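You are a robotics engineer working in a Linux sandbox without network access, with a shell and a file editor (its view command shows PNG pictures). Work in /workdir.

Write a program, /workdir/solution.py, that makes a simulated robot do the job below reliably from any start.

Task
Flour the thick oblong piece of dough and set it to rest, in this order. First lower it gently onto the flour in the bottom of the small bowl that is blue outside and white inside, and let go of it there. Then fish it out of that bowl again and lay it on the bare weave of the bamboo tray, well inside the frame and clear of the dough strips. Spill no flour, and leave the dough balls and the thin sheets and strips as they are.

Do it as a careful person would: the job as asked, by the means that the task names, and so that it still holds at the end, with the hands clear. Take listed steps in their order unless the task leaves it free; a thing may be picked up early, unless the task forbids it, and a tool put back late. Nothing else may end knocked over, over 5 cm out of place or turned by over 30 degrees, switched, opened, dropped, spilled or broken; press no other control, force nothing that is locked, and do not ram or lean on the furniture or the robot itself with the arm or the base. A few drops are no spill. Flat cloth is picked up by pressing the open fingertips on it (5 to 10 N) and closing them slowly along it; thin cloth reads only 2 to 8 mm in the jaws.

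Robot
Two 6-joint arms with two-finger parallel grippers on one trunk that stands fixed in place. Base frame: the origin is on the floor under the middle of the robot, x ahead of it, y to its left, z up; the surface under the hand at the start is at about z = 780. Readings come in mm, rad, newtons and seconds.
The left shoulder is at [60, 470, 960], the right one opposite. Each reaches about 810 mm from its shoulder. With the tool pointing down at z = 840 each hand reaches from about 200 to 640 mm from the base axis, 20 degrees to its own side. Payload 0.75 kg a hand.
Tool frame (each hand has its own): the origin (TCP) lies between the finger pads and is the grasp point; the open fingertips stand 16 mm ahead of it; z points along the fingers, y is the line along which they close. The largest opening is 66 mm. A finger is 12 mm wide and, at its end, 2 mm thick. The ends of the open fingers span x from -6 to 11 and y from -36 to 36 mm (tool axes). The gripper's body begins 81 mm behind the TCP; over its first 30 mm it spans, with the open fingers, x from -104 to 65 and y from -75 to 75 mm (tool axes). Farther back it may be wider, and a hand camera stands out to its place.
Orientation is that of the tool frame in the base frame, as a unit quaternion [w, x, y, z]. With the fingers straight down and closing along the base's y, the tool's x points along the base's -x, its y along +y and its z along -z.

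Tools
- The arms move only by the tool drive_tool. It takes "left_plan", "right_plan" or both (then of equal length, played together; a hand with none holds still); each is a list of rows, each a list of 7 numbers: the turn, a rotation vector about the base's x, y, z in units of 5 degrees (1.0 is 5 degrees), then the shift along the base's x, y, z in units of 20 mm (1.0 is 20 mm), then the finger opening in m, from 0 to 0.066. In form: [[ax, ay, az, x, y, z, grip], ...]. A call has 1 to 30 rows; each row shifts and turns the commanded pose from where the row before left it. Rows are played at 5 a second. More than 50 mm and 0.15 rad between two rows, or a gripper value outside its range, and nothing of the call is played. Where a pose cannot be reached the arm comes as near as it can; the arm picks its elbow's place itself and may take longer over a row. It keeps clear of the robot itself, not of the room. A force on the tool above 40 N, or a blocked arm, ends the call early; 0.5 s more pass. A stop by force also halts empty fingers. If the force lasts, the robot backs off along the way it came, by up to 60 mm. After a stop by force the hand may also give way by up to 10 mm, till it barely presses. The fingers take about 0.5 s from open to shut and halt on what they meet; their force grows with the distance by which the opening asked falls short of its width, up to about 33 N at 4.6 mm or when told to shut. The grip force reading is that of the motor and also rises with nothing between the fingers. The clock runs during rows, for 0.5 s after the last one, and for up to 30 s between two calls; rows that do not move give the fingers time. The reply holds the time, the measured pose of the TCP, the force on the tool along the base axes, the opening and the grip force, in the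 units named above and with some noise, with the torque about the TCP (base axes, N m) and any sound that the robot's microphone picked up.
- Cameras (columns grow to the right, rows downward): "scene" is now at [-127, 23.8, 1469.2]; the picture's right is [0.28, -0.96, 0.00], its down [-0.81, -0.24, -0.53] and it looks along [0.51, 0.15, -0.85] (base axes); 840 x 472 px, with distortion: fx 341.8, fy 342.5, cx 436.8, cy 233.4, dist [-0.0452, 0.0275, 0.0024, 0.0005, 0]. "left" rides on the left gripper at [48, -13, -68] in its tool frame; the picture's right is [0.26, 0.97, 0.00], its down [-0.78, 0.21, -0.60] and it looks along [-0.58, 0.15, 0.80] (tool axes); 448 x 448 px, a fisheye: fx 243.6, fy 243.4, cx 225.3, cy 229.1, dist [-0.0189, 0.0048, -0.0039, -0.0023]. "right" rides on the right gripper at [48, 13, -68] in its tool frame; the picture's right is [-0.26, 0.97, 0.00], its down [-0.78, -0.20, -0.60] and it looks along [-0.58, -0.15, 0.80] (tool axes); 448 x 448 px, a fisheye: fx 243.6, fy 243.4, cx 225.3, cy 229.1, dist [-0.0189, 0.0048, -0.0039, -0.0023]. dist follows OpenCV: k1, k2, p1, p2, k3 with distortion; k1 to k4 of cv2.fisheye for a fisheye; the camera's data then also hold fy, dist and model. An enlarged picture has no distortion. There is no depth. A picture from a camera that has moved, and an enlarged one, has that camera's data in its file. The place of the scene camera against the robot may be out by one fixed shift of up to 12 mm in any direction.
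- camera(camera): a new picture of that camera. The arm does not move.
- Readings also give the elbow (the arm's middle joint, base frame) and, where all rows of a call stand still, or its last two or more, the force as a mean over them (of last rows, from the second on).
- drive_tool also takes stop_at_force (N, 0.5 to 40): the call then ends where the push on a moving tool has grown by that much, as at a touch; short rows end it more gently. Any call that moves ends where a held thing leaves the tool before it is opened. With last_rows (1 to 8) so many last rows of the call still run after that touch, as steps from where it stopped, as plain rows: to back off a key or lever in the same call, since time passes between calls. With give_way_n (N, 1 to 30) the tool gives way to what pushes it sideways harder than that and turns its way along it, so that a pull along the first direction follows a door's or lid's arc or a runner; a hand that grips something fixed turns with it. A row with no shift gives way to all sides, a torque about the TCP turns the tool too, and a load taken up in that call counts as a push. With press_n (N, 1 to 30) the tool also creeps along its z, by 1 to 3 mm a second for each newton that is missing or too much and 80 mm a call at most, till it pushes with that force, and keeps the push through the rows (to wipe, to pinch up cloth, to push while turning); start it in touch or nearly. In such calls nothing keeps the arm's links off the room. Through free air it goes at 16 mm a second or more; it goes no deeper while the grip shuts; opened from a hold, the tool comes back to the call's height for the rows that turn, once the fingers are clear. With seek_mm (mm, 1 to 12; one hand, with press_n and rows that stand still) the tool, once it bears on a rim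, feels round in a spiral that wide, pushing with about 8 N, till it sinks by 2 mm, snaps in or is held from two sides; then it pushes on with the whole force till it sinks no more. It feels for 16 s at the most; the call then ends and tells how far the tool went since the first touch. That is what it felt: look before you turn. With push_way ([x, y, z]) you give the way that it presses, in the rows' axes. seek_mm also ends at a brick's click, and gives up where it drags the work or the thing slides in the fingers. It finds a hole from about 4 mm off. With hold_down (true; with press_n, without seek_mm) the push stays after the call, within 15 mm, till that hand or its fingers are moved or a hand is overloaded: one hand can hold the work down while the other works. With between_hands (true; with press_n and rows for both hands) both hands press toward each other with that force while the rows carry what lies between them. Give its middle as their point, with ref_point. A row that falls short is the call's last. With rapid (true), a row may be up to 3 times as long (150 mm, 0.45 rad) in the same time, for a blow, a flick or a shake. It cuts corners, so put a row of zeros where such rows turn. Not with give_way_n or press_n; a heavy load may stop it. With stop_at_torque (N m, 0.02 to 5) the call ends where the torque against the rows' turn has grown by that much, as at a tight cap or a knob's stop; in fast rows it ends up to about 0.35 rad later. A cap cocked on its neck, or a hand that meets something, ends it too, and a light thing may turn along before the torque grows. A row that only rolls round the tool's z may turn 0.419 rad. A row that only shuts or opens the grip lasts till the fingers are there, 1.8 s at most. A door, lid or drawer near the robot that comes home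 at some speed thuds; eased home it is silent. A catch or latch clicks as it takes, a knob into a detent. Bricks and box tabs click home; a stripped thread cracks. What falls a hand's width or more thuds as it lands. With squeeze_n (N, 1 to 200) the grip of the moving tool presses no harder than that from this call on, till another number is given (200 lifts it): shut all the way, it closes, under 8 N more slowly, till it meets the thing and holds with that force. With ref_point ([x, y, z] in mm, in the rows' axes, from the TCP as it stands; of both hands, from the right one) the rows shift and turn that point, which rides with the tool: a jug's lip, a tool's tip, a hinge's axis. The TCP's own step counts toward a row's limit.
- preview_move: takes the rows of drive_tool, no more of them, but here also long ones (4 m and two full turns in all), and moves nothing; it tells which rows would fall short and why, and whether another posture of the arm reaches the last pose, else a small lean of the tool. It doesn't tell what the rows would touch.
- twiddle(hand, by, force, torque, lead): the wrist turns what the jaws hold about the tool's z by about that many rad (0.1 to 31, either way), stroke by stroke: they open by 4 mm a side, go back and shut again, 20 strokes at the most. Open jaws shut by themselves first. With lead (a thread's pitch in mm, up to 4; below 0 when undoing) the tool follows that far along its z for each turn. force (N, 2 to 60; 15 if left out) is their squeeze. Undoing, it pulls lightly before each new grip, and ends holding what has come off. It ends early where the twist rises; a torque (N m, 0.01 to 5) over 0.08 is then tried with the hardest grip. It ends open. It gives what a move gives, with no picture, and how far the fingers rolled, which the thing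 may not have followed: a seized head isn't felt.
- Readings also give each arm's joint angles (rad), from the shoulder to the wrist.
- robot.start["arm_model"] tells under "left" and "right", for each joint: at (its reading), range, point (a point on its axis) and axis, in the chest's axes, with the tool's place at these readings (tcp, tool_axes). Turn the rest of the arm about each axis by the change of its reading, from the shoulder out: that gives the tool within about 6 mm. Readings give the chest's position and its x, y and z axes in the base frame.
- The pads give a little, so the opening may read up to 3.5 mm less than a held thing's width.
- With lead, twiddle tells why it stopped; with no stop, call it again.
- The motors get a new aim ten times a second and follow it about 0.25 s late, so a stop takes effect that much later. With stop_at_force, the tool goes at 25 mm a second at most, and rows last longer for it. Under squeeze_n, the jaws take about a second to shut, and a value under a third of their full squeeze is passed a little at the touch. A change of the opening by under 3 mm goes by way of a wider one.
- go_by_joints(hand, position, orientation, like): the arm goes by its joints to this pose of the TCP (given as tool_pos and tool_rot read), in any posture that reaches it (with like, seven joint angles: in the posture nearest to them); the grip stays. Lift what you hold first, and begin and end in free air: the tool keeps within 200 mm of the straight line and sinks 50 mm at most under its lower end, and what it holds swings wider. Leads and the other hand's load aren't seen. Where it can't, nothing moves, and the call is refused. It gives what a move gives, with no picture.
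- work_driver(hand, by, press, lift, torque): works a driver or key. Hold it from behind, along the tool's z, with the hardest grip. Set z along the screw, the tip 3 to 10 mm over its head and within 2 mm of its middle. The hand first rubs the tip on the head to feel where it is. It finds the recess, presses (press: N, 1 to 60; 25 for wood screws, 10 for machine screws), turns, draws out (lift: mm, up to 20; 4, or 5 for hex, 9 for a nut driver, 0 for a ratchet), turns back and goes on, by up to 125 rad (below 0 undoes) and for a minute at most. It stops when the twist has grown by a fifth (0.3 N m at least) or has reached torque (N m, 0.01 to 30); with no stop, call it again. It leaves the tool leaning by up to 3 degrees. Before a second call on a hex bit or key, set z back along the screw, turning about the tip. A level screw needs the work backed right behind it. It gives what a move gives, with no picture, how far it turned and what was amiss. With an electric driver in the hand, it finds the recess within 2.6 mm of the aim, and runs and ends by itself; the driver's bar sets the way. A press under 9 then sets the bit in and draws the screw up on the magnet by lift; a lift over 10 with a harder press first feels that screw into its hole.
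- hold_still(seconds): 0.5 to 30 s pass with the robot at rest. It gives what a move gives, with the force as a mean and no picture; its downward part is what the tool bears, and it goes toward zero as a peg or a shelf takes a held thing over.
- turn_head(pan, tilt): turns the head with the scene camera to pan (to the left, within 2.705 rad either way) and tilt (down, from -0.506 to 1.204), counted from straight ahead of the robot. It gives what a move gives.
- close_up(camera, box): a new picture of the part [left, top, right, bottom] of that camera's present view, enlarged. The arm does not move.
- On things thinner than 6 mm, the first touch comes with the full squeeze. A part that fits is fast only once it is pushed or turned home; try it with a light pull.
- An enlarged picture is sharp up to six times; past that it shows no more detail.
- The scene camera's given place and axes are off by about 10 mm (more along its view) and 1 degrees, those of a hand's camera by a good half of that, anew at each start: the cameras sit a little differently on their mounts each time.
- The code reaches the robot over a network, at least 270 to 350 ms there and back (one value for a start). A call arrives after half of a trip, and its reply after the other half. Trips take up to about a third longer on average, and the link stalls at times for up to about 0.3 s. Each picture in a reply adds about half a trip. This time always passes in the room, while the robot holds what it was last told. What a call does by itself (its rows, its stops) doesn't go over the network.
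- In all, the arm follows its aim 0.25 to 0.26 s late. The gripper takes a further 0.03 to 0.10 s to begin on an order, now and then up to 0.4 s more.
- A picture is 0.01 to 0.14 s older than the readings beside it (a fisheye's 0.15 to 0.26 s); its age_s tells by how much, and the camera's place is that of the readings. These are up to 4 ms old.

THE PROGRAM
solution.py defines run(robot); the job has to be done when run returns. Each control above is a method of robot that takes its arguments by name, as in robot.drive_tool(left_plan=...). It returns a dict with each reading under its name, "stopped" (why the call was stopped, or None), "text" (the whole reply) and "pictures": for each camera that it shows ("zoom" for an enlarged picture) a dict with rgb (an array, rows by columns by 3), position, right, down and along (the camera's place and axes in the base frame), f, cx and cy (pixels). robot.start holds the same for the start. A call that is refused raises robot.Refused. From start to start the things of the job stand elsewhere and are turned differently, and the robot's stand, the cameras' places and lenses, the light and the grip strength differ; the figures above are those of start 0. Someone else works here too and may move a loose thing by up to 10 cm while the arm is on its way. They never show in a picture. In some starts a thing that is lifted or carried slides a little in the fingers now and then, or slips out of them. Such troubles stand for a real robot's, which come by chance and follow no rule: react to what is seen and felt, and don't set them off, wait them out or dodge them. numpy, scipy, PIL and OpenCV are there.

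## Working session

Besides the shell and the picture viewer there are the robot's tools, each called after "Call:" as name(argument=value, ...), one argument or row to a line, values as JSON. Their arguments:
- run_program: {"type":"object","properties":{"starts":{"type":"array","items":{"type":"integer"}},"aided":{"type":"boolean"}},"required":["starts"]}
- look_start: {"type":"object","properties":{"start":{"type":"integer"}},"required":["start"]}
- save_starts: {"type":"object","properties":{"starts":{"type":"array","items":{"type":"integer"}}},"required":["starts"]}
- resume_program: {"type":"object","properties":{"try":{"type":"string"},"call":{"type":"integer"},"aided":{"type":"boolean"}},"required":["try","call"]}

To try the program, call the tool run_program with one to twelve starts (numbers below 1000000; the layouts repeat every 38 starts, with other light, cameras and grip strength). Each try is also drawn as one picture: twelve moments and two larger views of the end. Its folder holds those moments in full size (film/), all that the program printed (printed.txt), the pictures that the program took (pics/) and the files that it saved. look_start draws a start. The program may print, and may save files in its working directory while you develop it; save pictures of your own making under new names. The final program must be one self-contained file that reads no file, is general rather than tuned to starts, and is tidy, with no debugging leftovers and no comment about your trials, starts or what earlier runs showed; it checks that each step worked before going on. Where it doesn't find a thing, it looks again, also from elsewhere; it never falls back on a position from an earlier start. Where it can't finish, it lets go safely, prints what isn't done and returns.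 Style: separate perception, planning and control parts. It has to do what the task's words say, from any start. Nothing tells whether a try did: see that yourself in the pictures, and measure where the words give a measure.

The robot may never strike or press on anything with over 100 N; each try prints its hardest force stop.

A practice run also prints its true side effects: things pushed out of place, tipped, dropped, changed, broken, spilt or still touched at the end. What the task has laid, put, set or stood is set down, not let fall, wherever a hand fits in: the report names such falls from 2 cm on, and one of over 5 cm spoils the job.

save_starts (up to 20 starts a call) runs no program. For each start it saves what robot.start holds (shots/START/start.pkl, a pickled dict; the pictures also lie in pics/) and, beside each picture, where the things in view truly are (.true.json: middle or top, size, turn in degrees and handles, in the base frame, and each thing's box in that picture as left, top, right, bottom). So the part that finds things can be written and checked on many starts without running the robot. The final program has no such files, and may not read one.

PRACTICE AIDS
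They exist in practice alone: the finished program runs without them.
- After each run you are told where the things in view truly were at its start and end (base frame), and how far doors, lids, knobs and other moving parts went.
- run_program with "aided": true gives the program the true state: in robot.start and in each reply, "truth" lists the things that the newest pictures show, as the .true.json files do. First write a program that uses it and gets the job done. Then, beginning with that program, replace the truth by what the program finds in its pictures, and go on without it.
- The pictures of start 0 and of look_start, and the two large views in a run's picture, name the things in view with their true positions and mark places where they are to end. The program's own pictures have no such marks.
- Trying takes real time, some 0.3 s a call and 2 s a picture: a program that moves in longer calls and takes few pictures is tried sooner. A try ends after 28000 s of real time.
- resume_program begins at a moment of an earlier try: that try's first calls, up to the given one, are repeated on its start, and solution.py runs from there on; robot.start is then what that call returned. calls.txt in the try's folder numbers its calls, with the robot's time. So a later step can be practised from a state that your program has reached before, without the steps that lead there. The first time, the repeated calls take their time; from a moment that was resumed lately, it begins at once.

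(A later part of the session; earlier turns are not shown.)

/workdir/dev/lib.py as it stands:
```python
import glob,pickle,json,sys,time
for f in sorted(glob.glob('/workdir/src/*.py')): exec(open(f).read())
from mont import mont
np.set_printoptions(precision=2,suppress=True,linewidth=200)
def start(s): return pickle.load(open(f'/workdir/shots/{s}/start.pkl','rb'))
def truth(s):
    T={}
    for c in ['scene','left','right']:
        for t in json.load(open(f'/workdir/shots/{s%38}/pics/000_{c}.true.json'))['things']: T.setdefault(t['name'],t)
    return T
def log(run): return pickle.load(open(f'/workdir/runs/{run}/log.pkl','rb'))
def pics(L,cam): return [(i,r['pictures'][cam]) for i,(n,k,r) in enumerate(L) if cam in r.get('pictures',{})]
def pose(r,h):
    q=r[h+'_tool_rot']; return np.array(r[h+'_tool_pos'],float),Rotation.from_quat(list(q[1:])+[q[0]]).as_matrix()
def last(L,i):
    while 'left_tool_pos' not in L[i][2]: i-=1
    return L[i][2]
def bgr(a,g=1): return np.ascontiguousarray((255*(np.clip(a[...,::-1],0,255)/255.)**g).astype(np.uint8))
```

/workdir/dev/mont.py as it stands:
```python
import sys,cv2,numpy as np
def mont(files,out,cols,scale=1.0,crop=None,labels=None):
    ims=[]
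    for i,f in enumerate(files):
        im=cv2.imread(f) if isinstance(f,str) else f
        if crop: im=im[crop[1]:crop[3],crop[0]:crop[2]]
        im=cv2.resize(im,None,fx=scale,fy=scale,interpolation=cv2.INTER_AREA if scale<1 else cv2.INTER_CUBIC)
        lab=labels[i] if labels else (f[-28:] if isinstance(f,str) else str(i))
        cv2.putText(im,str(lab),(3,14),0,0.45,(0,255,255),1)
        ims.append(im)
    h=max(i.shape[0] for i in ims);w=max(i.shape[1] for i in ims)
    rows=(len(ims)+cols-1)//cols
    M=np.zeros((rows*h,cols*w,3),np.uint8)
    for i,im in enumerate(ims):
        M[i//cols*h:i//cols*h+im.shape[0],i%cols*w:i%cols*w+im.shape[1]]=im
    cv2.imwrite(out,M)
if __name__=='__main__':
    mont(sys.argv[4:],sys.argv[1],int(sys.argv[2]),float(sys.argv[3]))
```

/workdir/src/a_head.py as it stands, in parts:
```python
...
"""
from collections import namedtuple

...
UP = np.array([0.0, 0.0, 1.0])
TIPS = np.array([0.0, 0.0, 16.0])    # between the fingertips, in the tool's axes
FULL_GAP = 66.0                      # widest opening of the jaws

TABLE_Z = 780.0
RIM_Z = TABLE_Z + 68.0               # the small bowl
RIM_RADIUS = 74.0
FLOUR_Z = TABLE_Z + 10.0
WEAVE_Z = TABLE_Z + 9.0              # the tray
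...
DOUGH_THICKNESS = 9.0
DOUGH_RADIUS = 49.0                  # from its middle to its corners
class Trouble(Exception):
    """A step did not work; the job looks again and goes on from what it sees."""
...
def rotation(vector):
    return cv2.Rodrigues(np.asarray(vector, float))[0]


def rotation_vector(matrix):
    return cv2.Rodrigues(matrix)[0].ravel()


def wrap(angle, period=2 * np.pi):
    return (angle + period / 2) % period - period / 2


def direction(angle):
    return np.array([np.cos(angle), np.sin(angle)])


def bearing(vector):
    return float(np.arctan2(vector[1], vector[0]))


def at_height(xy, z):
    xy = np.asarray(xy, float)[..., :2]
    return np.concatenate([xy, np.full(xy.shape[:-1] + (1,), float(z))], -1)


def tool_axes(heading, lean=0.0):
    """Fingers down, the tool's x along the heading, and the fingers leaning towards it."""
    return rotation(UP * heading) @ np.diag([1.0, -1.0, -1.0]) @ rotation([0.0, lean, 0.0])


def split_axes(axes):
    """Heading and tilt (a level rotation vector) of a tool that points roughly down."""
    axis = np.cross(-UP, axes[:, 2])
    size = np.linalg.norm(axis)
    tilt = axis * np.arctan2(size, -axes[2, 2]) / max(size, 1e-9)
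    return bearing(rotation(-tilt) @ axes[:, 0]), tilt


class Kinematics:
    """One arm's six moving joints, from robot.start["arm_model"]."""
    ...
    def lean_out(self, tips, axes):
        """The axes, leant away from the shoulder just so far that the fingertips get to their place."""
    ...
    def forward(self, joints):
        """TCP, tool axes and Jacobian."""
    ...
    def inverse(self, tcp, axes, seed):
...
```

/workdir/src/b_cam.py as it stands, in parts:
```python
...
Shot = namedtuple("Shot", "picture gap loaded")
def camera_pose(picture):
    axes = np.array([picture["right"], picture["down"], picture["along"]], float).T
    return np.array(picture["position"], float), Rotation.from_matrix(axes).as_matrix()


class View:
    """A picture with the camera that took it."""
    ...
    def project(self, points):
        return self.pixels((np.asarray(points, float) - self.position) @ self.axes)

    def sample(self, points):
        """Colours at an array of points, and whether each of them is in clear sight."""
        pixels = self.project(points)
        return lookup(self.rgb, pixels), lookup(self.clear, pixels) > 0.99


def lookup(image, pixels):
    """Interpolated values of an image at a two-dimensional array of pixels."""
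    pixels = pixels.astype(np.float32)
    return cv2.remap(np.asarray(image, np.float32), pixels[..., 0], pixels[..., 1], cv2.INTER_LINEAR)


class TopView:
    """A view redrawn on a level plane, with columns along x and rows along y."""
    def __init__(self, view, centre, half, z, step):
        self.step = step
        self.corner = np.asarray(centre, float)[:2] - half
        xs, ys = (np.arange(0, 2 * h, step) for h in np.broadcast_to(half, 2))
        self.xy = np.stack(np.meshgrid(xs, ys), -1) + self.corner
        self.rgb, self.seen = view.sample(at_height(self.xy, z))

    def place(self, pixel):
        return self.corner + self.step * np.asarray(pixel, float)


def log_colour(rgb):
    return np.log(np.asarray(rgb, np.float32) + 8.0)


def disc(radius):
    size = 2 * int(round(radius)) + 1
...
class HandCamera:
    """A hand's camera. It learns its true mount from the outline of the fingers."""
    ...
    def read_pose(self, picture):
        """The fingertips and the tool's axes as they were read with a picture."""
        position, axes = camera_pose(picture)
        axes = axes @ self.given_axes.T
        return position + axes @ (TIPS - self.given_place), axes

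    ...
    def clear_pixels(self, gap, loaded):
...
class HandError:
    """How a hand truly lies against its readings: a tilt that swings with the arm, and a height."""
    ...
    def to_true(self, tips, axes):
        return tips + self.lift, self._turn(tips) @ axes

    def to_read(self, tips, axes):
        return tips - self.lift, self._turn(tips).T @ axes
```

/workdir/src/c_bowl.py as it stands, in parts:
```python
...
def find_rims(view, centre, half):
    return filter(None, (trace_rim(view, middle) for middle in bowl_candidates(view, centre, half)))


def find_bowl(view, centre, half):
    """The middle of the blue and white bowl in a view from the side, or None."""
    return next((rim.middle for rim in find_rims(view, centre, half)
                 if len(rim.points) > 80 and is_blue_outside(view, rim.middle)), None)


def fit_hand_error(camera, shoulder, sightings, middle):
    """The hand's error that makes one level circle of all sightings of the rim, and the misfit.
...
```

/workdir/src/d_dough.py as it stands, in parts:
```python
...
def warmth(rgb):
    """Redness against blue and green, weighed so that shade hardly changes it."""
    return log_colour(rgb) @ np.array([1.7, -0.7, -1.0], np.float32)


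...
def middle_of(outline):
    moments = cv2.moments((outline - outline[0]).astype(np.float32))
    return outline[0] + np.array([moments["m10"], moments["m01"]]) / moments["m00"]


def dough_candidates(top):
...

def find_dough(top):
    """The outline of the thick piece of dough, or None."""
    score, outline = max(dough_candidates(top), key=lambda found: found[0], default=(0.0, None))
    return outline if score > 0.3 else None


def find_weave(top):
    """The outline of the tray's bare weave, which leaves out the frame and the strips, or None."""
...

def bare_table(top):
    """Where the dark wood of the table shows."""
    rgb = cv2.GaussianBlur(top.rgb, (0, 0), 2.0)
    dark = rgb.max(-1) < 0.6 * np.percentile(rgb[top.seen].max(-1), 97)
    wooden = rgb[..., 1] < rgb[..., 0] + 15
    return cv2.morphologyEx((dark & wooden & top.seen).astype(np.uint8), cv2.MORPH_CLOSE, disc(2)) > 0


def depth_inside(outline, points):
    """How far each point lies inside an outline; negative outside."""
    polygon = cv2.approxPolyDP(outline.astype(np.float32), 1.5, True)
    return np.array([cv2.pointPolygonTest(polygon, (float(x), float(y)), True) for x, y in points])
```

View /tmp/m.png

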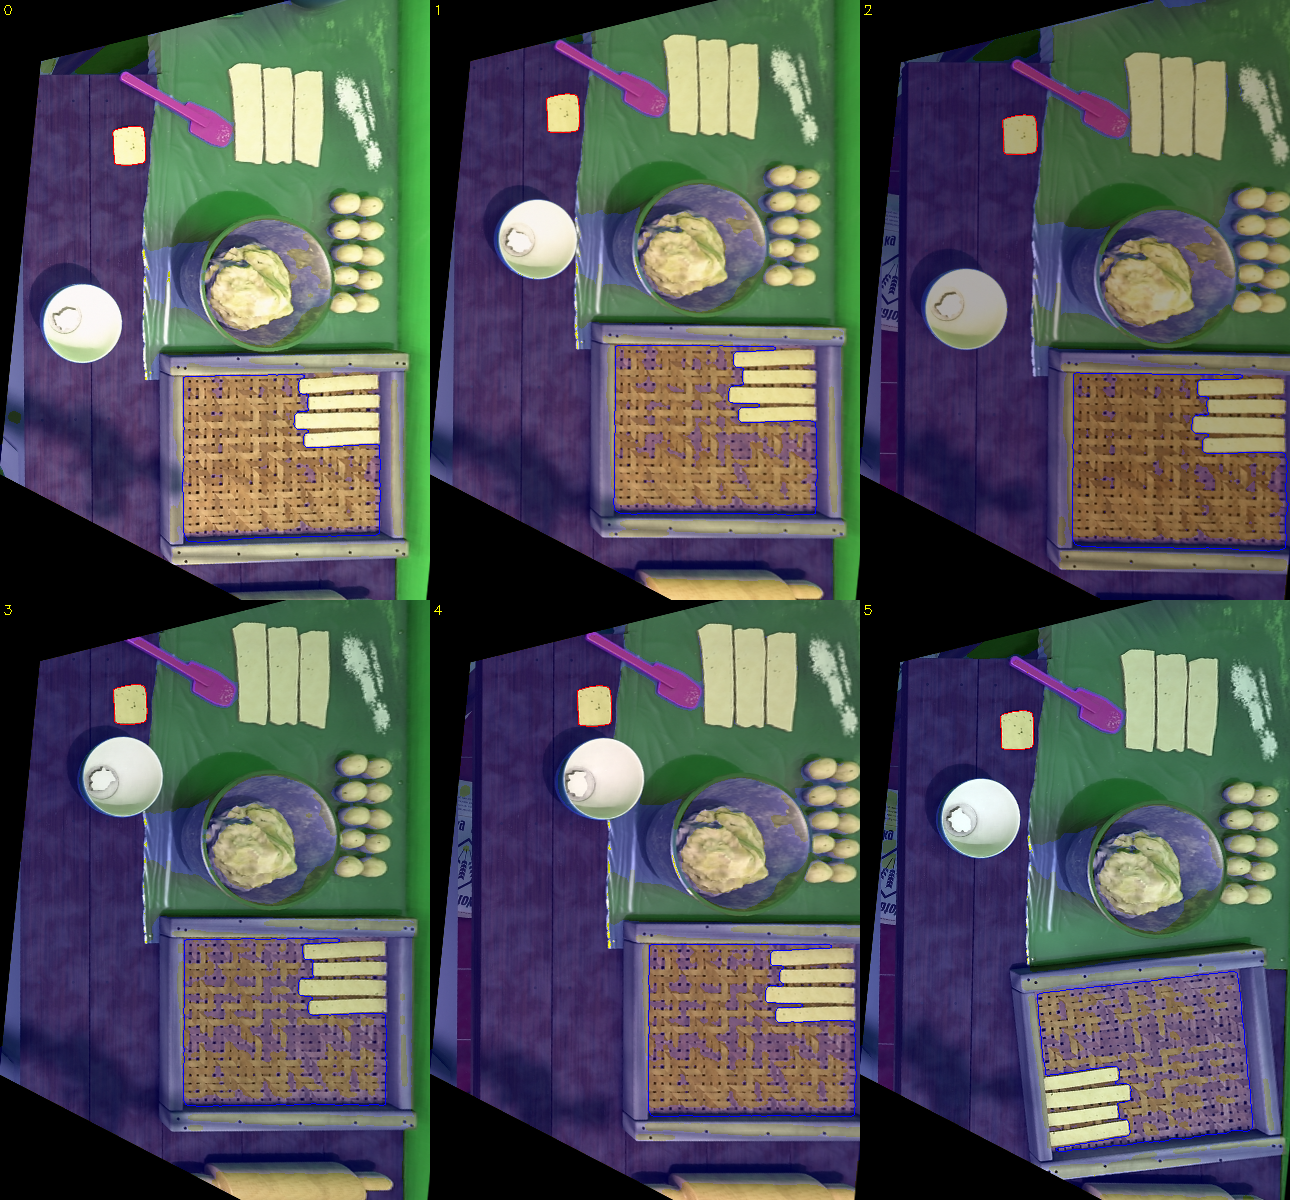

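```bash
cd /workdir && python - <<'E'
p='src/d_dough.py'; s=open(p).read()
a=s.index('def bare_table'); b=s.index('def depth_inside')
s=s[:a]+'''def bare_table(top):
    """Where the dark wood of the table shows."""
    green = cv2.GaussianBlur(top.rgb[..., 1], (0, 0), 2.0)
    front = top.seen & (np.abs(top.xy - TABLE_FRONT) < (80, 300)).all(-1)
    return top.seen & (green < 1.6 * np.median(green[front]) + 8)


def lies_as_before(before, now, outline):
    """Whether the weave shows the same pattern in two views, where the arm does not hide it."""
    tops = [TopView(view, middle_of(outline), 220.0, WEAVE_Z, 2.0) for view in (before, now)]
    a, b = (ndimage.gaussian_laplace(log_colour(top.rgb[..., 0]), 1.5) for top in tops)
    ab, aa, bb = (ndimage.gaussian_filter(product, 8.0) for product in (a * b, a * a, b * b))
    inside = ndimage.binary_erosion(tops[0].mask(outline), iterations=10)
    return np.mean((ab > 0.6 * np.sqrt(aa * bb))[inside]) > 0.2


'''+s[b:]
s=s.replace('''def find_dough(top):
    """The outline of the thick piece of dough, or None."""
    score, outline = max(dough_candidates(top), key=lambda found: found[0], default=(0.0, None))
    return outline if score > 0.3 else None
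''','''def find_dough(top, least):
    """The outline of the thick piece of dough, or None if nothing like it scores that much."""
    score, outline = max(dough_candidates(top), key=lambda found: found[0], default=(0.0, None))
    return outline if score > least else None


def colour_between_fingers(view, tips, axes):
    """The colour just behind the fingertips, where only held dough shows."""
    spots = np.stack(np.meshgrid(np.arange(-20.0, -7.0), np.arange(-5.0, 6.0), [-6.0]), -1)[:, :, 0]
    return np.median(view.sample(tips + spots @ axes.T)[0].reshape(-1, 3), axis=0)


def same_stuff(colour, other):
    return abs(warmth(colour) - warmth(other)) < 0.2 and abs(np.log((colour[1] + 1) / (other[1] + 1))) < 0.7
''')
open(p,'w').write(s)
p='src/b_cam.py'; s=open(p).read()
s=s.replace('''        return self.corner + self.step * np.asarray(pixel, float)
''','''        return self.corner + self.step * np.asarray(pixel, float)

    def pixel(self, xy):
        return (np.asarray(xy, float) - self.corner) / self.step

    def mask(self, outline):
        return cv2.fillPoly(np.zeros(self.seen.shape, np.uint8), [np.round(self.pixel(outline)).astype(np.int32)], 1) > 0
''')
s=s.replace("self.corner = np.asarray(centre, float)[:2] - half","self.corner = np.asarray(centre, float)[:2] - np.asarray(half, float)")
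open(p,'w').write(s)
p='src/a_head.py'; s=open(p).read()
s=s.replace("TABLE_Z = 780.0\n","TABLE_Z = 780.0\nTABLE_FRONT = np.array([330.0, 0.0])  # the part of the table between the arms\n")
open(p,'w').write(s)
E
cat > src/e_scene.py <<'E'


class Scene:
    """What one picture of the head camera shows of the table."""

    CENTRE = np.array([600.0, 130.0])
    HALF = np.array([480.0, 650.0])

    def __init__(self, view):
        self.view = view
        self.top = TopView(view, self.CENTRE, self.HALF, TABLE_Z + DOUGH_THICKNESS, 2.0)
        self.bowl = find_bowl(view, TABLE_FRONT, (300.0, 500.0))
        self.weave = find_weave(self.top)

    def dough(self, shoulders):
        """The outline of the dough, looked for wherever a hand could get to."""
        if self.bowl is not None:
            top = TopView(self.view, self.bowl, RIM_RADIUS, FLOUR_Z + DOUGH_THICKNESS, 1.0)
            outline = find_dough(top, 0.35)
            if outline is not None and np.linalg.norm(middle_of(outline) - self.bowl) < 40:
                return outline
        top = copy(self.top)
        top.seen = top.seen & np.any([np.linalg.norm(top.xy - s[:2], axis=-1) < 790 for s in shoulders], 0)
        return find_dough(top, 0.5)

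    def free_room(self, dough):
        """A map of the distance to things other than the table, the tray and the dough itself."""
        free = bare_table(self.top) | (np.linalg.norm(self.top.xy - dough, axis=-1) < DOUGH_RADIUS + 10)
        return ndimage.distance_transform_edt(free) * self.top.step
E
cat > src/f_plan.py <<'E'


# ======================================================================
# Planning
# ======================================================================

Grasp = namedtuple("Grasp", "place yaw width")
Site = namedtuple("Site", "place z in_bowl")

OPEN_LEAN = np.radians(30.0)     # the most that the fingers lean on open ground
BOWL_LEAN = np.radians(18.0)     # and in the bowl, where more would bring the hand onto the rim


def posture(arm, tips, yaw):
    """Axes and least lean of a hand whose level jaws close across the yaw."""
    middle = bearing(tips - arm.shoulder) + np.pi
    heading = middle + wrap(yaw - middle, np.pi)
    for lean in np.radians(np.arange(0.0, 45.0, 0.5)):
        axes = tool_axes(heading, -lean)
        if arm.reaches(tips, axes):
            break
    return axes, lean


def outward_yaw(arm, place):
    return bearing(place - arm.shoulder[:2])


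def lean_at(arm, site, yaw=None):
    return posture(arm, at_height(site.place, site.z), outward_yaw(arm, site.place) if yaw is None else yaw)[1]


def can_work_at(arm, site, yaw=None):
    return lean_at(arm, site, yaw) <= (BOWL_LEAN if site.in_bowl else OPEN_LEAN)


def yaw_for(arms, site):
    """The way to lay the dough so that each of the arms that can work there does so with little lean."""
    arms = [arm for arm in arms if can_work_at(arm, site)] or arms[:1]

    def cost(yaw):
        turns = [wrap(yaw - outward_yaw(arm, site.place), np.pi) for arm in arms]
        return max(lean_at(arm, site, yaw) for arm in arms) + 0.02 * np.sum(np.square(turns))

    return min(np.radians(np.arange(0.0, 180.0, 5.0)), key=cost)


def span_across(outline, place, yaw, band):
    """The dough's two edges along the closing line, within a band about that line."""
    along, across = ((outline - place) @ np.array([direction(yaw), direction(yaw + np.pi / 2)]).T).T
    across = across[np.abs(along) < band]
    return (across.min(), across.max()) if len(across) else (-FULL_GAP, FULL_GAP)


def centred_grasp(outline, place, yaw, band):
    low, high = span_across(outline, place, yaw, band)
    return Grasp(place + direction(yaw + np.pi / 2) * (low + high) / 2, yaw, high - low)


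def plan_grasp(outline):
    """Across the dough where it is narrowest near its middle."""
    middle = middle_of(outline)
    grasps = [centred_grasp(outline, middle + shift * direction(yaw), yaw, 8.0)
              for yaw in np.radians(np.arange(0.0, 180.0, 2.0)) for shift in np.arange(-12.0, 12.1, 2.0)]
    return min(grasps, key=lambda grasp: grasp.width + 0.03 * np.sum((grasp.place - middle) ** 2))


def grid(centre, half, step):
    xs, ys = (np.arange(-h, h + 1, step) for h in np.broadcast_to(half, 2))
    return np.stack(np.meshgrid(xs, ys), -1).reshape(-1, 2) + centre


def overreach(arm, places):
    return np.maximum(0.0, np.linalg.norm(places - arm.shoulder[:2], axis=-1) - arm.kinematics.reach + 10)


def tray_site(arm, weave):
    """A place on the bare weave, far from the frame and the strips and in easy reach."""
    places = grid(middle_of(weave), 220.0, 8.0)
    room = depth_inside(weave, places)
    score = np.minimum(room, 90 + 0.4 * (room - 90)) - 0.004 * overreach(arm, places) ** 2
    return Site(places[np.argmax(score)], WEAVE_Z, False)


def relay_site(arms, scene, dough):
    """Bare table where one hand can leave the dough for the other."""
    places = grid(TABLE_FRONT + (50.0, 0.0), (70.0, 200.0), 8.0)
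    room = lookup(scene.free_room(dough), scene.top.pixel(places)[None])[0]
    room = np.minimum(room, np.linalg.norm(places - scene.bowl, axis=1) - RIM_RADIUS - 15)
    score = np.minimum(room, 75 + 0.1 * (room - 75)) - sum(0.002 * overreach(arm, places) ** 2 for arm in arms)
    return Site(places[np.argmax(score)], TABLE_Z, False)


def detour(scene, start, goal):
    """A point to pass on the way, so that the load stays over the table and the tray."""
    top = scene.top
    free = bare_table(top) | (np.linalg.norm(top.xy - start, axis=-1) < DOUGH_RADIUS + 10)
    free |= ndimage.distance_transform_edt(~top.mask(scene.weave)) * top.step < 50
    sight = at_height(scene.bowl, RIM_Z) - scene.view.position
    behind_bowl = scene.bowl + sight[:2] * (TABLE_Z - RIM_Z) / sight[2]
    free |= np.linalg.norm(top.xy - behind_bowl, axis=-1) < RIM_RADIUS + 22
    room = ndimage.distance_transform_edt(free) * top.step
    points = grid((start + goal) / 2, np.abs(goal - start) / 2, 15.0)
    cost = 0.0
    for end in (start, goal):
        leg = np.linspace(end, points, 20)
        crowding = np.maximum(0.0, 1 - lookup(room, top.pixel(leg)) / 90).mean(0)
        cost = cost + np.linalg.norm(points - end, axis=1) * (1 + 4 * crowding)
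    return points[np.argmin(cost)]
E
cat > src/g_arm.py <<'E'


# ======================================================================
# Control: the arms and the head
# ======================================================================

class Link:
    """The robot with its newest readings."""

    def __init__(self, robot):
        self.robot = robot
        self.readings = robot.start

    def call(self, name, **arguments):
        try:
            reply = getattr(self.robot, name)(**arguments)
        except self.robot.Refused as refusal:
            raise Trouble(f"{name} was refused: {refusal}") from refusal
        if "left_tool_pos" in reply:
            self.readings = reply
        return reply


class Arm:
    """Brings the fingertips to true poses, allowing for the play that friction gives the joints."""

    PLAY = np.array([0.006, 0.042, 0.018, 0.009, 0.011, 0.006]) / 2
    ROW_SHIFT = 45.0
    ROW_TURN = 0.14

    def __init__(self, link, side):
        self.link, self.side = link, side
        self.kinematics = Kinematics(link.readings, side)
        self.shoulder = self.kinematics.shoulder
        self.camera = HandCamera(link.readings["pictures"][side], *self._read_tcp())
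        self.error = HandError(self.shoulder)
        self.calibrated = False
        self.lead = np.zeros(6)          # how far each joint's aim is ahead of it, within its play
        self.asked_gap = FULL_GAP

    def _reading(self, name):
        return np.array(self.link.readings[f"{self.side}_{name}"], float)

    def _read_tcp(self):
        return self._reading("tool_pos"), Rotation.from_quat(np.roll(self._reading("tool_rot"), -1)).as_matrix()

    def _joints(self):
        return self.kinematics.inverse(*self._read_tcp(), self._reading("joint angles")[self.kinematics.used])

    @property
    def pose(self):
        tcp, axes = self._read_tcp()
        return self.error.to_true(tcp + axes @ TIPS, axes)

    @property
    def tips(self):
        return self.pose[0]

    def reaches(self, tips, axes):
        return self.kinematics.reaches(*self.error.to_read(tips, axes))

    def shoot(self, loaded=False):
        picture = self.link.call("camera", camera=self.side)["pictures"][self.side]
        return Shot(picture, float(self._reading("finger_gap")), loaded)

    def view(self, shot):
        view = View(shot.picture, self.camera.pose(*self.error.to_true(*self.camera.read_pose(shot.picture))))
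        view.clear = self.camera.clear_pixels(shot.gap, shot.loaded)
        return view

    def _path(self, tips, axes, step):
        """TCP poses, as they should read, along a straight line; the wrist rolls within its range."""
        ends = []
        for place, turn in (self.pose, (tips, axes)):
            heading, tilt = split_axes(turn)
            middle = bearing(place - self.shoulder) + np.pi
            ends.append(np.r_[place, tilt, middle + wrap(heading - middle)])
        change = ends[1] - ends[0]
        count = int(max(np.linalg.norm(change[:3]) / step, np.linalg.norm(change[3:]) / 0.1)) + 1
        for state in np.linspace(*ends, count + 1)[1:]:
            place, turn = self.error.to_read(state[:3], rotation(state[3:6]) @ tool_axes(state[6]))
            turn = self.kinematics.lean_out(place, turn)
            yield place - turn @ TIPS, turn

    def _rows(self, shift, turn=np.zeros(3)):
        count = int(max(np.linalg.norm(shift) / self.ROW_SHIFT, np.linalg.norm(turn) / self.ROW_TURN)) + 1
        row = np.r_[np.degrees(turn) / 5 / count, shift / 20 / count, self.asked_gap / 1000]
        return [row.tolist()] * count

    def _drive(self, rows, **options):
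        for first in range(0, len(rows), 30):
            reply = self.link.call("drive_tool", **{f"{self.side}_plan": rows[first:first + 30]}, **options)
            if reply["stopped"]:
                self.lead = np.zeros(6)
                raise Trouble(f"the {self.side} arm stopped: {reply['stopped']}")

    def move(self, tips, axes, step=30.0):
        """Goes straight to a pose, by about `step` a row."""
        kinematics = self.kinematics
        (tcp, turn), joints = self._read_tcp(), self._joints()
        lead, run, rows = self.lead, np.zeros(6), []
        ahead = kinematics.forward(joints)[2] @ lead
        rest = joints
        for next_tcp, next_turn in self._path(tips, axes, step):
            joints = kinematics.inverse(next_tcp, next_turn, joints)
            change = np.where(np.abs(joints - rest) > 0.0008 + 0.1 * self.PLAY, joints - rest, 0.0)
            rest = rest + change
            run = np.where(change * run < 0, 0.0, run) + change
            lead = np.where(change != 0, np.sign(change) * self.PLAY, lead)
            next_ahead = kinematics.forward(joints)[2] @ lead
            extra = next_ahead - ahead
            rows += self._rows(next_tcp - tcp + extra[:3],
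                               rotation_vector(next_turn @ turn.T) + extra[3:] / kinematics.LEVER)
            tcp, turn, ahead = next_tcp, next_turn, next_ahead
        self._drive(rows)
        short = joints - self._joints()
        dragged = np.abs(run) > np.abs(short) + 0.002
        self.lead = np.where(dragged, lead, np.clip(lead + short, -self.PLAY, self.PLAY))
        if np.linalg.norm(self.tips - tips) > 30:
            raise Trouble(f"the {self.side} hand did not get to its place")

    def rise(self, z, step=15.0):
        tips, axes = self.pose
        if tips[2] < z - 3:
            self.move(at_height(tips, z), axes, step)

    def set_gap(self, gap, **options):
        self.asked_gap = gap
        self._drive(self._rows(np.zeros(3)), **options)

    def touch_down(self, place, axes, z):
        """Sinks in small steps from just above the level z till the fingertips bear on something."""
        self.move(at_height(place, z + 2), axes, 4.0)
        pressed = 0.0
        while pressed < 2.5:
            aim = self.tips[2] - 2.5
            if aim < z - 20:
                raise Trouble("the fingertips did not meet the surface")
            self.move(at_height(place, aim), axes)
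            short = self.tips[2] - aim
            pressed = pressed + short if short > 1.0 else 0.0
        return pressed

    def nudge(self, shift):
        self._drive(self._rows(shift))

    def park(self):
        """Up and aside, out of the head camera's sight of the table."""
        self.rise(RIM_Z + 60)
        place = self.shoulder + [240.0, 90.0 * np.sign(self.shoulder[1]), 80.0]
        self.move(place, tool_axes(np.pi), 40.0)


class Head:
    """The head camera. Its aim is trued on a thing whose place a hand has measured."""

    POSES = ((0.1, 0.85), (-0.1, 0.95), (0.3, 0.8))

    def __init__(self, link):
        self.link = link
        self.pose = None
        self.box = None
        self.correction = np.eye(3)

    def turn(self, number):
        pan, tilt = self.POSES[number]
        if self.pose != number:
            self.link.call("turn_head", pan=pan, tilt=tilt)
            view = View(self.link.call("camera", camera="scene")["pictures"]["scene"])
            corners = [(200, 0), (260, -330), (500, -420), (260, 330), (520, 740), (1000, 400)]
            pixels = view.project(at_height(corners, TABLE_Z))
            size = view.rgb.shape[1::-1]
            self.box = [int(v) for v in np.clip([pixels.min(0), pixels.max(0)], 0, size).ravel()]
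            self.pose = number

    def shoot(self):
        return self.link.call("close_up", camera="scene", box=self.box)["pictures"]["zoom"]

    def view(self, picture):
        position, axes = camera_pose(picture)
        return View(picture, (position, self.correction @ axes))

    def true_up(self, view, seen, measured):
        a, b = ((point - view.position) / np.linalg.norm(point - view.position) for point in (seen, measured))
        self.correction = rotation(np.cross(a, b)) @ self.correction
E
cat > src/h_skills.py <<'E'


# ======================================================================
# Control: what a hand does
# ======================================================================

CARRY_Z = RIM_Z + 26.0
SQUEEZE = 7.0            # N; the jaws halt at a set gap, well before they press that hard


def see_bowl(arm, near, loaded=False):
    """A hand's picture, its view and the bowl's rim in it."""
    shot = arm.shoot(loaded)
    view = arm.view(shot)
    rim = next(find_rims(view, near, 110.0), None)
    if rim is None:
        raise Trouble(f"the {arm.side} hand does not see the bowl")
    return shot, view, rim


def calibrate(arm, bowl):
    """Finds the true mount of the camera and the true tilt and height of the hand, over the bowl."""
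    yaw = outward_yaw(arm, bowl)
    out, aside = direction(yaw), direction(yaw + np.pi / 2)
    shots, sightings = [], []
    for back, side, height, gap in ((45, 30, 95, 40), (30, -35, 70, 20), (25, 0, 25, 36)):
        arm.asked_gap = gap
        arm.move(at_height(bowl - back * out + side * aside, RIM_Z + height), tool_axes(yaw + np.pi))
        shot, view, rim = see_bowl(arm, bowl)
        bowl = rim.middle
        shots.append(shot)
        sightings.append((shot.picture, (rim.points - view.position) @ view.axes))
    arm.camera.calibrate(shots)
    error, misfit = fit_hand_error(arm.camera, arm.shoulder, sightings, bowl)
    if misfit > 0.9:
        raise Trouble("the bowl's rim does not show alike from all sides")
    arm.error, arm.calibrated = error, True


def see_dough(arm, site, half):
    """The dough's outline near a site, by the hand's camera."""
    view = arm.view(arm.shoot())
    step = (view.position[2] - site.z) / 220
    outline = find_dough(TopView(view, site.place, half, site.z + (8.0 if site.in_bowl else 5.0), step), 0.25)
    if outline is None:
        raise Trouble(f"the {arm.side} hand does not see the dough")
    return outline


def approach_dough(arm, site, yaw):
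    """Comes down over the dough by stages, looking anew at each, till the jaws are about to straddle it."""
    heights = (CARRY_Z - site.z, 50.0, 28.0) if site.in_bowl else (CARRY_Z - site.z, 50.0, 30.0)
    stage = 0
    arm.move(at_height(site.place, CARRY_Z + 30), posture(arm, at_height(site.place, site.z), yaw)[0])
    for _ in range(10):
        grasp = plan_grasp(see_dough(arm, site, 170.0 if stage == 0 else 100.0))
        if stage > 0 and np.linalg.norm(grasp.place - site.place) > 15:
            raise Trouble("the dough is no longer where it was")
        site = site._replace(place=grasp.place)
        axes, lean = posture(arm, at_height(site.place, site.z), grasp.yaw)
        if stage == len(heights):
            return grasp, axes
        if stage == 1:
            arm.asked_gap = min(FULL_GAP, grasp.width + (10 if site.in_bowl else 20))
        arm.move(at_height(site.place, site.z + heights[stage]), axes, 10.0)
        stage += 1


def pick(arm, site, yaw, gap):
    """Takes the dough across its middle and lifts it."""
    arm.asked_gap = FULL_GAP
    grasp, axes = approach_dough(arm, site, yaw)
    hover = site.z + 15
    for _ in range(4):
        arm.move(at_height(grasp.place, hover), axes, 5.0)
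        room = (arm.asked_gap - grasp.width) / 2
        if room < 4:
            outline = see_dough(arm, site._replace(place=grasp.place), 70.0)
            grasp = centred_grasp(outline, grasp.place, grasp.yaw, 14.0)
        if abs((arm.tips[:2] - grasp.place) @ direction(grasp.yaw + np.pi / 2)) < max(1.0, room / 2):
            break
        arm.move(at_height(grasp.place, hover + 12), axes, 5.0)
    pressed = arm.touch_down(grasp.place, axes, site.z)
    arm.shoot()
    arm.set_gap(gap, squeeze_n=SQUEEZE)
    gripped = colour_between_fingers(arm.view(arm.shoot()), *arm.pose)
    arm.move(at_height(grasp.place, site.z + 42), axes, 7.0)
    if not same_stuff(gripped, colour_between_fingers(arm.view(arm.shoot()), *arm.pose)):
        raise Trouble("the dough did not come up with the hand")


def release(arm, gap):
    arm.set_gap(gap)
    arm.link.call("hold_still", seconds=1.0)
    arm.shoot()
    arm.rise(CARRY_Z, 8.0)


def lower_into_bowl(arm, site, yaw):
    """Lowers the held dough onto the flour, lets go and returns the bowl's place."""
    place = site.place
    for z in (CARRY_Z - 4, RIM_Z + 10, RIM_Z - 20):
        for _ in range(4):
            place = see_bowl(arm, place, loaded=True)[2].middle
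            axes = posture(arm, at_height(place, site.z), yaw)[0]
            if np.linalg.norm(arm.tips[:2] - place) < 12:
                break
            arm.rise(CARRY_Z)
            arm.move(at_height(place, CARRY_Z), axes, 15.0)
        arm.move(at_height(place, z), axes, 8.0)
    arm.move(at_height(place, FLOUR_Z + 16), axes, 5.0)
    arm.shoot()
    arm.move(at_height(place, FLOUR_Z + 2), axes, 3.0)
    arm.shoot()
    release(arm, 50.0)
    see_dough(arm, site._replace(place=place), 70.0)
    return place


def lay_down(arm, site, yaw):
    axes = posture(arm, at_height(site.place, site.z), yaw)[0]
    arm.move(at_height(site.place, site.z + 22), axes, 10.0)
    arm.touch_down(site.place, axes, site.z + 4)
    arm.move(arm.tips + 1.5 * UP, axes)
    release(arm, FULL_GAP)
    return middle_of(see_dough(arm, site, 90.0))
E
cat > src/i_job.py <<'E'


# ======================================================================
# The job
# ======================================================================

class Job:
    ROUNDS = 12
    FIRST_GAP = 28.0         # the jaws close this far on the dough, and a little farther each time
    LEAST_GAP = 16.0

    def __init__(self, robot):
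        self.link = Link(robot)
        self.arms = [Arm(self.link, side) for side in ("left", "right")]
        self.head = Head(self.link)
        self.gap = self.FIRST_GAP
        self.floured = False
        self.laid = None         # where a hand has just left the dough
        self.holder = None

    def survey(self):
        """The scene and the dough's outline, with both arms out of the way."""
        for number in range(len(Head.POSES)):
            self.head.turn(number)
            picture = self.head.shoot()
            for _ in range(2):
                scene = Scene(self.head.view(picture))
                dough = scene.dough([arm.shoulder for arm in self.arms])
                if dough is None or scene.bowl is None or scene.weave is None:
                    break
                laid, self.laid = self.laid, None
                if laid is None:
                    return scene, dough
                seen, z = (scene.bowl, RIM_Z) if laid.in_bowl else (middle_of(dough), WEAVE_Z)
                if np.linalg.norm(seen - laid.place) < 70:
                    self.head.true_up(scene.view, at_height(seen, z), at_height(laid.place, z))
        raise Trouble("the dough, the bowl and the tray are not all in sight")

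    def site_of(self, scene, dough):
        place = middle_of(dough)
        if np.linalg.norm(place - scene.bowl) < 50:
            return Site(scene.bowl, FLOUR_Z, True)
        return Site(place, WEAVE_Z if depth_inside(scene.weave, [place])[0] > 0 else TABLE_Z, False)

    def advance(self):
        """Looks at the table and moves the dough one stage on. True once it lies where it should."""
        scene, dough = self.survey()
        if self.floured and depth_inside(scene.weave, dough).min() > 25:
            return True
        source, yaw = self.site_of(scene, dough), plan_grasp(dough).yaw
        goal = tray_site(self.arms[0], scene.weave) if self.floured else Site(scene.bowl, FLOUR_Z, True)
        able = [arm for arm in self.arms if can_work_at(arm, source, yaw)]
        if not able:
            raise Trouble("the dough lies out of reach")
        arm = min(able, key=lambda arm: (not can_work_at(arm, goal), lean_at(arm, source, yaw)))
        if not arm.calibrated:
            calibrate(arm, scene.bowl)
            arm.rise(CARRY_Z + 20)
        if not can_work_at(arm, goal):
            goal = relay_site(self.arms, scene, source.place)
        self.holder = arm
        pick(arm, source, yaw, self.gap)
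        self.gap = max(self.LEAST_GAP, self.gap - 3)
        yaw = yaw_for([arm] + [other for other in self.arms if other is not arm], goal)
        arm.rise(CARRY_Z, 12.0)
        via = detour(scene, source.place, goal.place)
        arm.move(at_height(via, CARRY_Z), tool_axes(outward_yaw(arm, via) + np.pi), 25.0)
        arm.move(at_height(goal.place, CARRY_Z), posture(arm, at_height(goal.place, goal.z), yaw)[0], 25.0)
        if goal.in_bowl:
            place = lower_into_bowl(arm, goal, yaw)
            self.floured = True
        else:
            print("as before", lies_as_before(scene.view, self.head.view(self.head.shoot()), scene.weave))
            place = lay_down(arm, goal, yaw)
        self.laid, self.holder = goal._replace(place=place), None
        arm.park()
        return False

    def run(self):
        for arm in self.arms:
            arm.park()
        for _ in range(self.ROUNDS):
            try:
                if self.advance():
                    print("Done: the floured dough lies on the tray.")
                    return
            except Trouble as trouble:
                print("Trouble:", trouble)
                return


def run(robot):
    Job(robot).run()
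E
sed -i 's/^from collections import namedtuple/from collections import namedtuple\nfrom copy import copy/' src/a_head.py
cat > dev/wrap.py <<'E'

# ---------------- dev wrapper ----------------
import pickle, traceback, time as _time
np.set_printoptions(precision=1,suppress=True,linewidth=200)
_log=[]; _seen={}
_call=Link.call
def _c(self,name,**k):
    r=_call(self,name,**k); _log.append((name,k,r))
    if r.get('pictures'): print(f'[{len(_log)-1}] pic',list(r['pictures']))
    for t in r.get('truth') or []:
        if t['name'] in('flattened dough piece','cereal bowl','bamboo tray') and (t['name'] not in _seen or np.linalg.norm(np.array(t['centre'])-_seen[t['name']])>1.5):
            _seen[t['name']]=np.array(t['centre']); print('      TRUE',t['name'],t['centre'],t.get('top_z',''))
    return r
Link.call=_c
_move=Arm.move
def _m(self,tips,axes,step=30.):
    try: _move(self,tips,axes,step)
    finally:
        p,R=self.pose; h,t=split_axes(R)
        print(f'[{len(_log)-1}] t{self.link.readings["t"]:.0f}',self.side[0],p,'err',p-tips,'rot',np.degrees(rotation_vector(R@axes.T)),f'hd {np.degrees(h):.0f} lean {np.degrees(np.linalg.norm(t)):.0f}','F',self._reading('force').round(),'gap',self._reading('finger_gap'),self._reading('finger_force'))
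Arm.move=_m
def _wrapf(name,fmt):
    f=globals()[name]
    def g(*a,**k):
        r=f(*a,**k); print('   ',name,fmt(r,a)); return r
    globals()[name]=g
_wrapf('plan_grasp',lambda r,a:f'{r.place} yaw {np.degrees(r.yaw):.0f} w {r.width:.1f} mid {middle_of(a[0])} area {cv2.contourArea(a[0].astype(np.float32)):.0f}')
_wrapf('fit_hand_error',lambda r,a:f'{np.degrees(r[0].tilt)} {r[0].lift[2]:.1f} misfit {r[1]:.2f} mount {a[0].error}')
_wrapf('see_bowl',lambda r,a:f'{r[2].middle} n {len(r[2].points)} r {np.linalg.norm(r[2].points[:,:2]-r[2].middle,axis=1).mean():.1f}')
_wrapf('same_stuff',lambda r,a:f'{r} {a}')
for _n in('tray_site','relay_site','detour'): _wrapf(_n,lambda r,a:r)
_wrapf('yaw_for',lambda r,a:round(np.degrees(r)))
_fd=find_dough; _tops=[]
def find_dough(top,*a):
    r=_fd(top,*a); t=copy(top); t.rgb=np.clip(t.rgb+.5,0,255).astype(np.uint8); d=dict(t.__dict__); d.pop('xy'); _tops.append((len(_log)-1,d,a,r)); return r
_run=run
def run(robot):
    _log.append(('start',{},robot.start))
    try: _run(robot)
    except Exception: print(traceback.format_exc())
    finally:
        pickle.dump(_log,open('log.pkl','wb')); pickle.dump(_tops,open('tops.pkl','wb')); print('\n'*3000)
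E
cat > dev/build.sh <<'E'
#!/bin/bash
cd /workdir
if [ "$1" = final ]; then cat src/*.py > solution.py; else cat src/*.py dev/wrap.py > solution.py; fi
python -c "import ast;ast.parse(open('/workdir/solution.py').read())" && wc -l solution.py
E
chmod +x dev/build.sh; dev/build.sh; python -m pyflakes solution.py 2>&1 | head; df -h /workdir | tail -1
cd dev; cat > t6.py <<'E'
from lib import *
class Fake:
    class Refused(Exception): pass
    def __init__(s,L): s.L=L; s.start=L[0][2]
    def drive_tool(s,**k): print({a:np.array(b).sum(0) for a,b in k.items()},[len(b) for b in k.values()]); return dict(s.L[3][2],stopped=None)
    def turn_head(s,**k): return s.L[3][2]
    def camera(s,camera): return s.L[4][2]
    def close_up(s,**k): print(k); return s.L[8][2]
for s in (0,19,28):
    L=log(f'010_start{s}'); j=Job(Fake(L)); print(L[8][1])
    try: j.arms[0].park()
    except Trouble as e: print(e)
    t=time.time(); sc,d=j.survey(); print(time.time()-t)
    src=j.site_of(sc,d); b=Site(sc.bowl,FLOUR_Z,True); print(src,plan_grasp(d),b,[np.degrees(lean_at(a,b)) for a in j.arms],np.degrees(yaw_for(j.arms,b)))
    ts=tray_site(j.arms[0],sc.weave); print(ts,depth_inside(sc.weave,[ts.place]),np.degrees(lean_at(j.arms[0],ts)),relay_site(j.arms,sc,src.place),detour(sc,src.place,sc.bowl),detour(sc,sc.bowl,ts.place),lies_as_before(sc.view,sc.view,sc.weave),time.time()-t)
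E
python t6.py
```

```text
1094 solution.py
python3.13: No module named pyflakes
/dev/vda        252G  1.9G   80G   3% /
{'camera': 'scene', 'box': [316, 123, 536, 342]}
{'left_plan': array([-0.1 ,  0.17,  0.02, -2.77, 10.97, -3.93,  0.4 ])} [6]
the left hand did not get to its place
{'camera': 'scene', 'box': [211, 128, 620, 341]}
0.3092052936553955
Site(place=array([ 404.87, -178.06]), z=780.0, in_bowl=False) Grasp(place=array([ 404.99, -178.08]), yaw=np.float64(1.4311699866353502), width=np.float64(64.80100013310337)) Site(place=array([276.17, 161.33]), z=790.0, in_bowl=True) [np.float64(0.0), np.float64(20.5)] 125.00000000000001
Site(place=array([637.63, 470.71]), z=789.0, in_bowl=False) [125.63] 0.0 Site(place=array([318., -56.]), z=780.0, in_bowl=False) [ 366.17 -178.06] [366.17 356.33] True 0.4631540775299072
{'camera': 'scene', 'box': [324, 132, 528, 335]}
{'left_plan': array([-0.21,  0.01,  0.  ,  1.51, 23.3 , -1.9 ,  0.79])} [12]
the left hand did not get to its place
{'camera': 'scene', 'box': [226, 136, 606, 334]}
0.21683907508850098
Site(place=array([ 474.81, -257.03]), z=780.0, in_bowl=False) Grasp(place=array([ 475.  , -257.03]), yaw=np.float64(1.5707963267948966), width=np.float64(66.0)) Site(place=array([ 441.79, -102.24]), z=790.0, in_bowl=True) [np.float64(26.0), np.float64(0.0)] 45.0
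Site(place=array([693.06, 442.53]), z=789.0, in_bowl=False) [109.06] 11.5 Site(place=array([334.,  64.]), z=780.0, in_bowl=False) [ 441.79 -227.03] [441.79 302.76] True 0.3693356513977051
{'camera': 'scene', 'box': [325, 132, 527, 334]}
{'left_plan': array([-0.04, -0.37,  0.02, -5.35, 15.69,  1.49,  0.59])} [9]
the left hand did not get to its place
{'camera': 'scene', 'box': [228, 136, 605, 333]}
0.2547893524169922
Site(place=array([ 460.64, -208.43]), z=780.0, in_bowl=False) Grasp(place=array([ 461.  , -208.43]), yaw=np.float64(1.5707963267948966), width=np.float64(66.0)) Site(place=array([345.71, -30.27]), z=790.0, in_bowl=True) [np.float64(0.0), np.float64(0.0)] 90.0
Site(place=array([614.01, 381.82]), z=789.0, in_bowl=False) [81.32] 0.0 Site(place=array([310., 136.]), z=780.0, in_bowl=False) [ 420.71 -208.43] [390.71 329.73] True 0.403505802154541
```

Call:
run_program(
  starts=[2,8,28],
  aided=true,
)

```text
start 2: the program ran to its end; ended at 43 s after 29 calls; force stops 0; side effects: dough piece is still touched; picture: runs/012_start2/film.png
truly, at the start (base frame, mm): flattened dough piece middle [427.0, -265.0, 784.0]; cereal bowl middle [328.0, -4.0, 814.0], turned -60.0 degrees; bamboo tray middle [730.0, 373.0, 796.0], turned -90.0 degrees; floury dough bowl middle [608.0, 8.0, 827.0], turned -90.0 degrees; dough lump middle [616.0, 24.0, 827.0]
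truly, at the end (base frame, mm): flattened dough piece middle [425.0, -264.0, 811.0]; cereal bowl middle [328.0, -4.0, 814.0], turned -60.0 degrees; bamboo tray middle [730.0, 373.0, 796.0], turned -90.0 degrees; purple spatula middle [522.0, -346.0, 784.0], turned -151.0 degrees; dough sheet middle [676.0, -335.0, 782.0]; pasta machine crank middle [503.0, -545.0, 871.0], turned to -0.0 degrees (shut 0.0, open 360.0); floury dough bowl middle [608.0, 8.0, 827.0], turned -90.0 degrees; dough sheet middle [740.0, -335.0, 782.0]; dough lump middle [616.0, 24.0, 827.0]; plain roller middle [566.0, -598.0, 880.0], turned to -0.0 degrees (shut 0.0, open 360.0); dough sheet middle [804.0, -326.0, 782.0]; thickness dial middle [668.0, -586.0, 880.0], turned to 45.0 degrees (shut 0.0, open 270.0)
truly, parts that move: pasta machine crank turns from 0 (shut) to 360 (open) degrees: -0 at the start, -0 to -0 on the way, -0 at the end; plain roller turns from 0 (shut) to 360 (open) degrees: -0 at the start, -0 to -0 on the way, -0 at the end; left wide noodle roller turns from 0 (shut) to 360 (open) degrees: 0 at the start, 0 to 0 on the way, 0 at the end; right wide noodle roller turns from 0 (shut) to 360 (open) degrees: 0 at the start, 0 to 0 on the way, 0 at the end; right fine noodle roller turns from 0 (shut) to 360 (open) degrees: 0 at the start, 0 to 0 on the way, 0 at the end; thickness dial turns from 0 (shut) to 270 (open) degrees: 45 at the start, 45 to 45 on the way, 45 at the end

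start 8: the program ran to its end; ended at 50 s after 30 calls; force stops 0; side effects: none; picture: runs/012_start8/film.png
truly, at the start (base frame, mm): flattened dough piece middle [477.0, -215.0, 784.0]; cereal bowl middle [326.0, 125.0, 814.0], turned -133.0 degrees; bamboo tray middle [780.0, 423.0, 796.0], turned -90.0 degrees; floury dough bowl middle [658.0, 58.0, 827.0], turned -90.0 degrees; dough lump middle [666.0, 74.0, 827.0]; purple spatula middle [572.0, -296.0, 784.0], turned -151.0 degrees
truly, at the end (base frame, mm): flattened dough piece middle [476.0, -215.0, 784.0]; cereal bowl middle [326.0, 125.0, 814.0], turned -133.0 degrees; bamboo tray middle [780.0, 423.0, 796.0], turned -90.0 degrees; purple spatula middle [572.0, -296.0, 784.0], turned -151.0 degrees; dough sheet middle [726.0, -285.0, 782.0]; pasta machine crank middle [553.0, -495.0, 871.0], turned to -0.0 degrees (shut 0.0, open 360.0); floury dough bowl middle [658.0, 58.0, 827.0], turned -90.0 degrees; dough sheet middle [790.0, -285.0, 782.0]; dough lump middle [666.0, 74.0, 827.0]; plain roller middle [616.0, -548.0, 880.0], turned to -0.0 degrees (shut 0.0, open 360.0); dough sheet middle [854.0, -276.0, 782.0]; thickness dial middle [718.0, -536.0, 880.0], turned to 45.0 degrees (shut 0.0, open 270.0); right wide noodle roller middle [612.0, -616.0, 887.0], turned to 0.0 degrees (shut 0.0, open 360.0)
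truly, parts that move: pasta machine crank turns from 0 (shut) to 360 (open) degrees: -0 at the start, -0 to -0 on the way, -0 at the end; right wide noodle roller turns from 0 (shut) to 360 (open) degrees: 0 at the start, 0 to 0 on the way, 0 at the end; plain roller turns from 0 (shut) to 360 (open) degrees: -0 at the start, -0 to -0 on the way, -0 at the end; right fine noodle roller turns from 0 (shut) to 360 (open) degrees: 0 at the start, 0 to 0 on the way, 0 at the end; thickness dial turns from 0 (shut) to 270 (open) degrees: 45 at the start, 45 to 45 on the way, 45 at the end

start 28: the program ran to its end; ended at 18 s after 11 calls; force stops 0; side effects: none; picture: runs/012_start28/film.png
truly, at the start (base frame, mm): flattened dough piece middle [477.0, -215.0, 784.0]; cereal bowl middle [356.0, -31.0, 814.0], turned -36.0 degrees; bamboo tray middle [738.0, 454.0, 796.0], turned 83.0 degrees; dough lump middle [666.0, 74.0, 827.0]; floury dough bowl middle [658.0, 58.0, 827.0], turned -90.0 degrees; rested dough strip middle [609.0, 497.0, 791.0], its own corners [[685.0, 472.0, 790.0], [689.0, 498.0, 791.0], [533.0, 522.0, 791.0], [529.0, 496.0, 791.0]], 100% lying open; rested dough strip middle [625.0, 534.0, 791.0], its own corners [[711.0, 508.0, 790.0], [714.0, 538.0, 791.0], [539.0, 558.0, 791.0], [536.0, 528.0, 791.0]], 100% lying open
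truly, at the end (base frame, mm): flattened dough piece middle [477.0, -215.0, 784.0]; cereal bowl middle [356.0, -31.0, 814.0], turned -36.0 degrees; bamboo tray middle [738.0, 454.0, 796.0], turned 83.0 degrees; floury dough bowl middle [658.0, 58.0, 827.0], turned -90.0 degrees; purple spatula middle [572.0, -296.0, 784.0], turned -151.0 degrees; dough lump middle [666.0, 74.0, 827.0]; rested dough strip middle [615.0, 573.0, 791.0], its own corners [[687.0, 550.0, 790.0], [690.0, 576.0, 790.0], [543.0, 596.0, 790.0], [540.0, 570.0, 790.0]], 100% lying open; rested dough strip middle [609.0, 497.0, 791.0], its own corners [[685.0, 472.0, 790.0], [689.0, 498.0, 791.0], [533.0, 522.0, 791.0], [529.0, 496.0, 791.0]], 100% lying open; rested dough strip middle [625.0, 534.0, 791.0], its own corners [[711.0, 508.0, 790.0], [714.0, 538.0, 791.0], [539.0, 558.0, 791.0], [536.0, 528.0, 791.0]], 100% lying open; rested dough strip middle [631.0, 610.0, 791.0], its own corners [[710.0, 581.0, 791.0], [715.0, 610.0, 791.0], [551.0, 637.0, 790.0], [547.0, 609.0, 791.0]], 100% lying open
truly, parts that move: pasta machine crank turns from 0 (shut) to 360 (open) degrees: -0 at the start, -0 to -0 on the way, -0 at the end; right wide noodle roller turns from 0 (shut) to 360 (open) degrees: 0 at the start, 0 to 0 on the way, 0 at the end; plain roller turns from 0 (shut) to 360 (open) degrees: -0 at the start, -0 to -0 on the way, -0 at the end; right fine noodle roller turns from 0 (shut) to 360 (open) degrees: 0 at the start, 0 to 0 on the way, 0 at the end; left wide noodle roller turns from 0 (shut) to 360 (open) degrees: 0 at the start, 0 to 0 on the way, 0 at the end; thickness dial turns from 0 (shut) to 270 (open) degrees: 45 at the start, 45 to 45 on the way, 45 at the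 end
```

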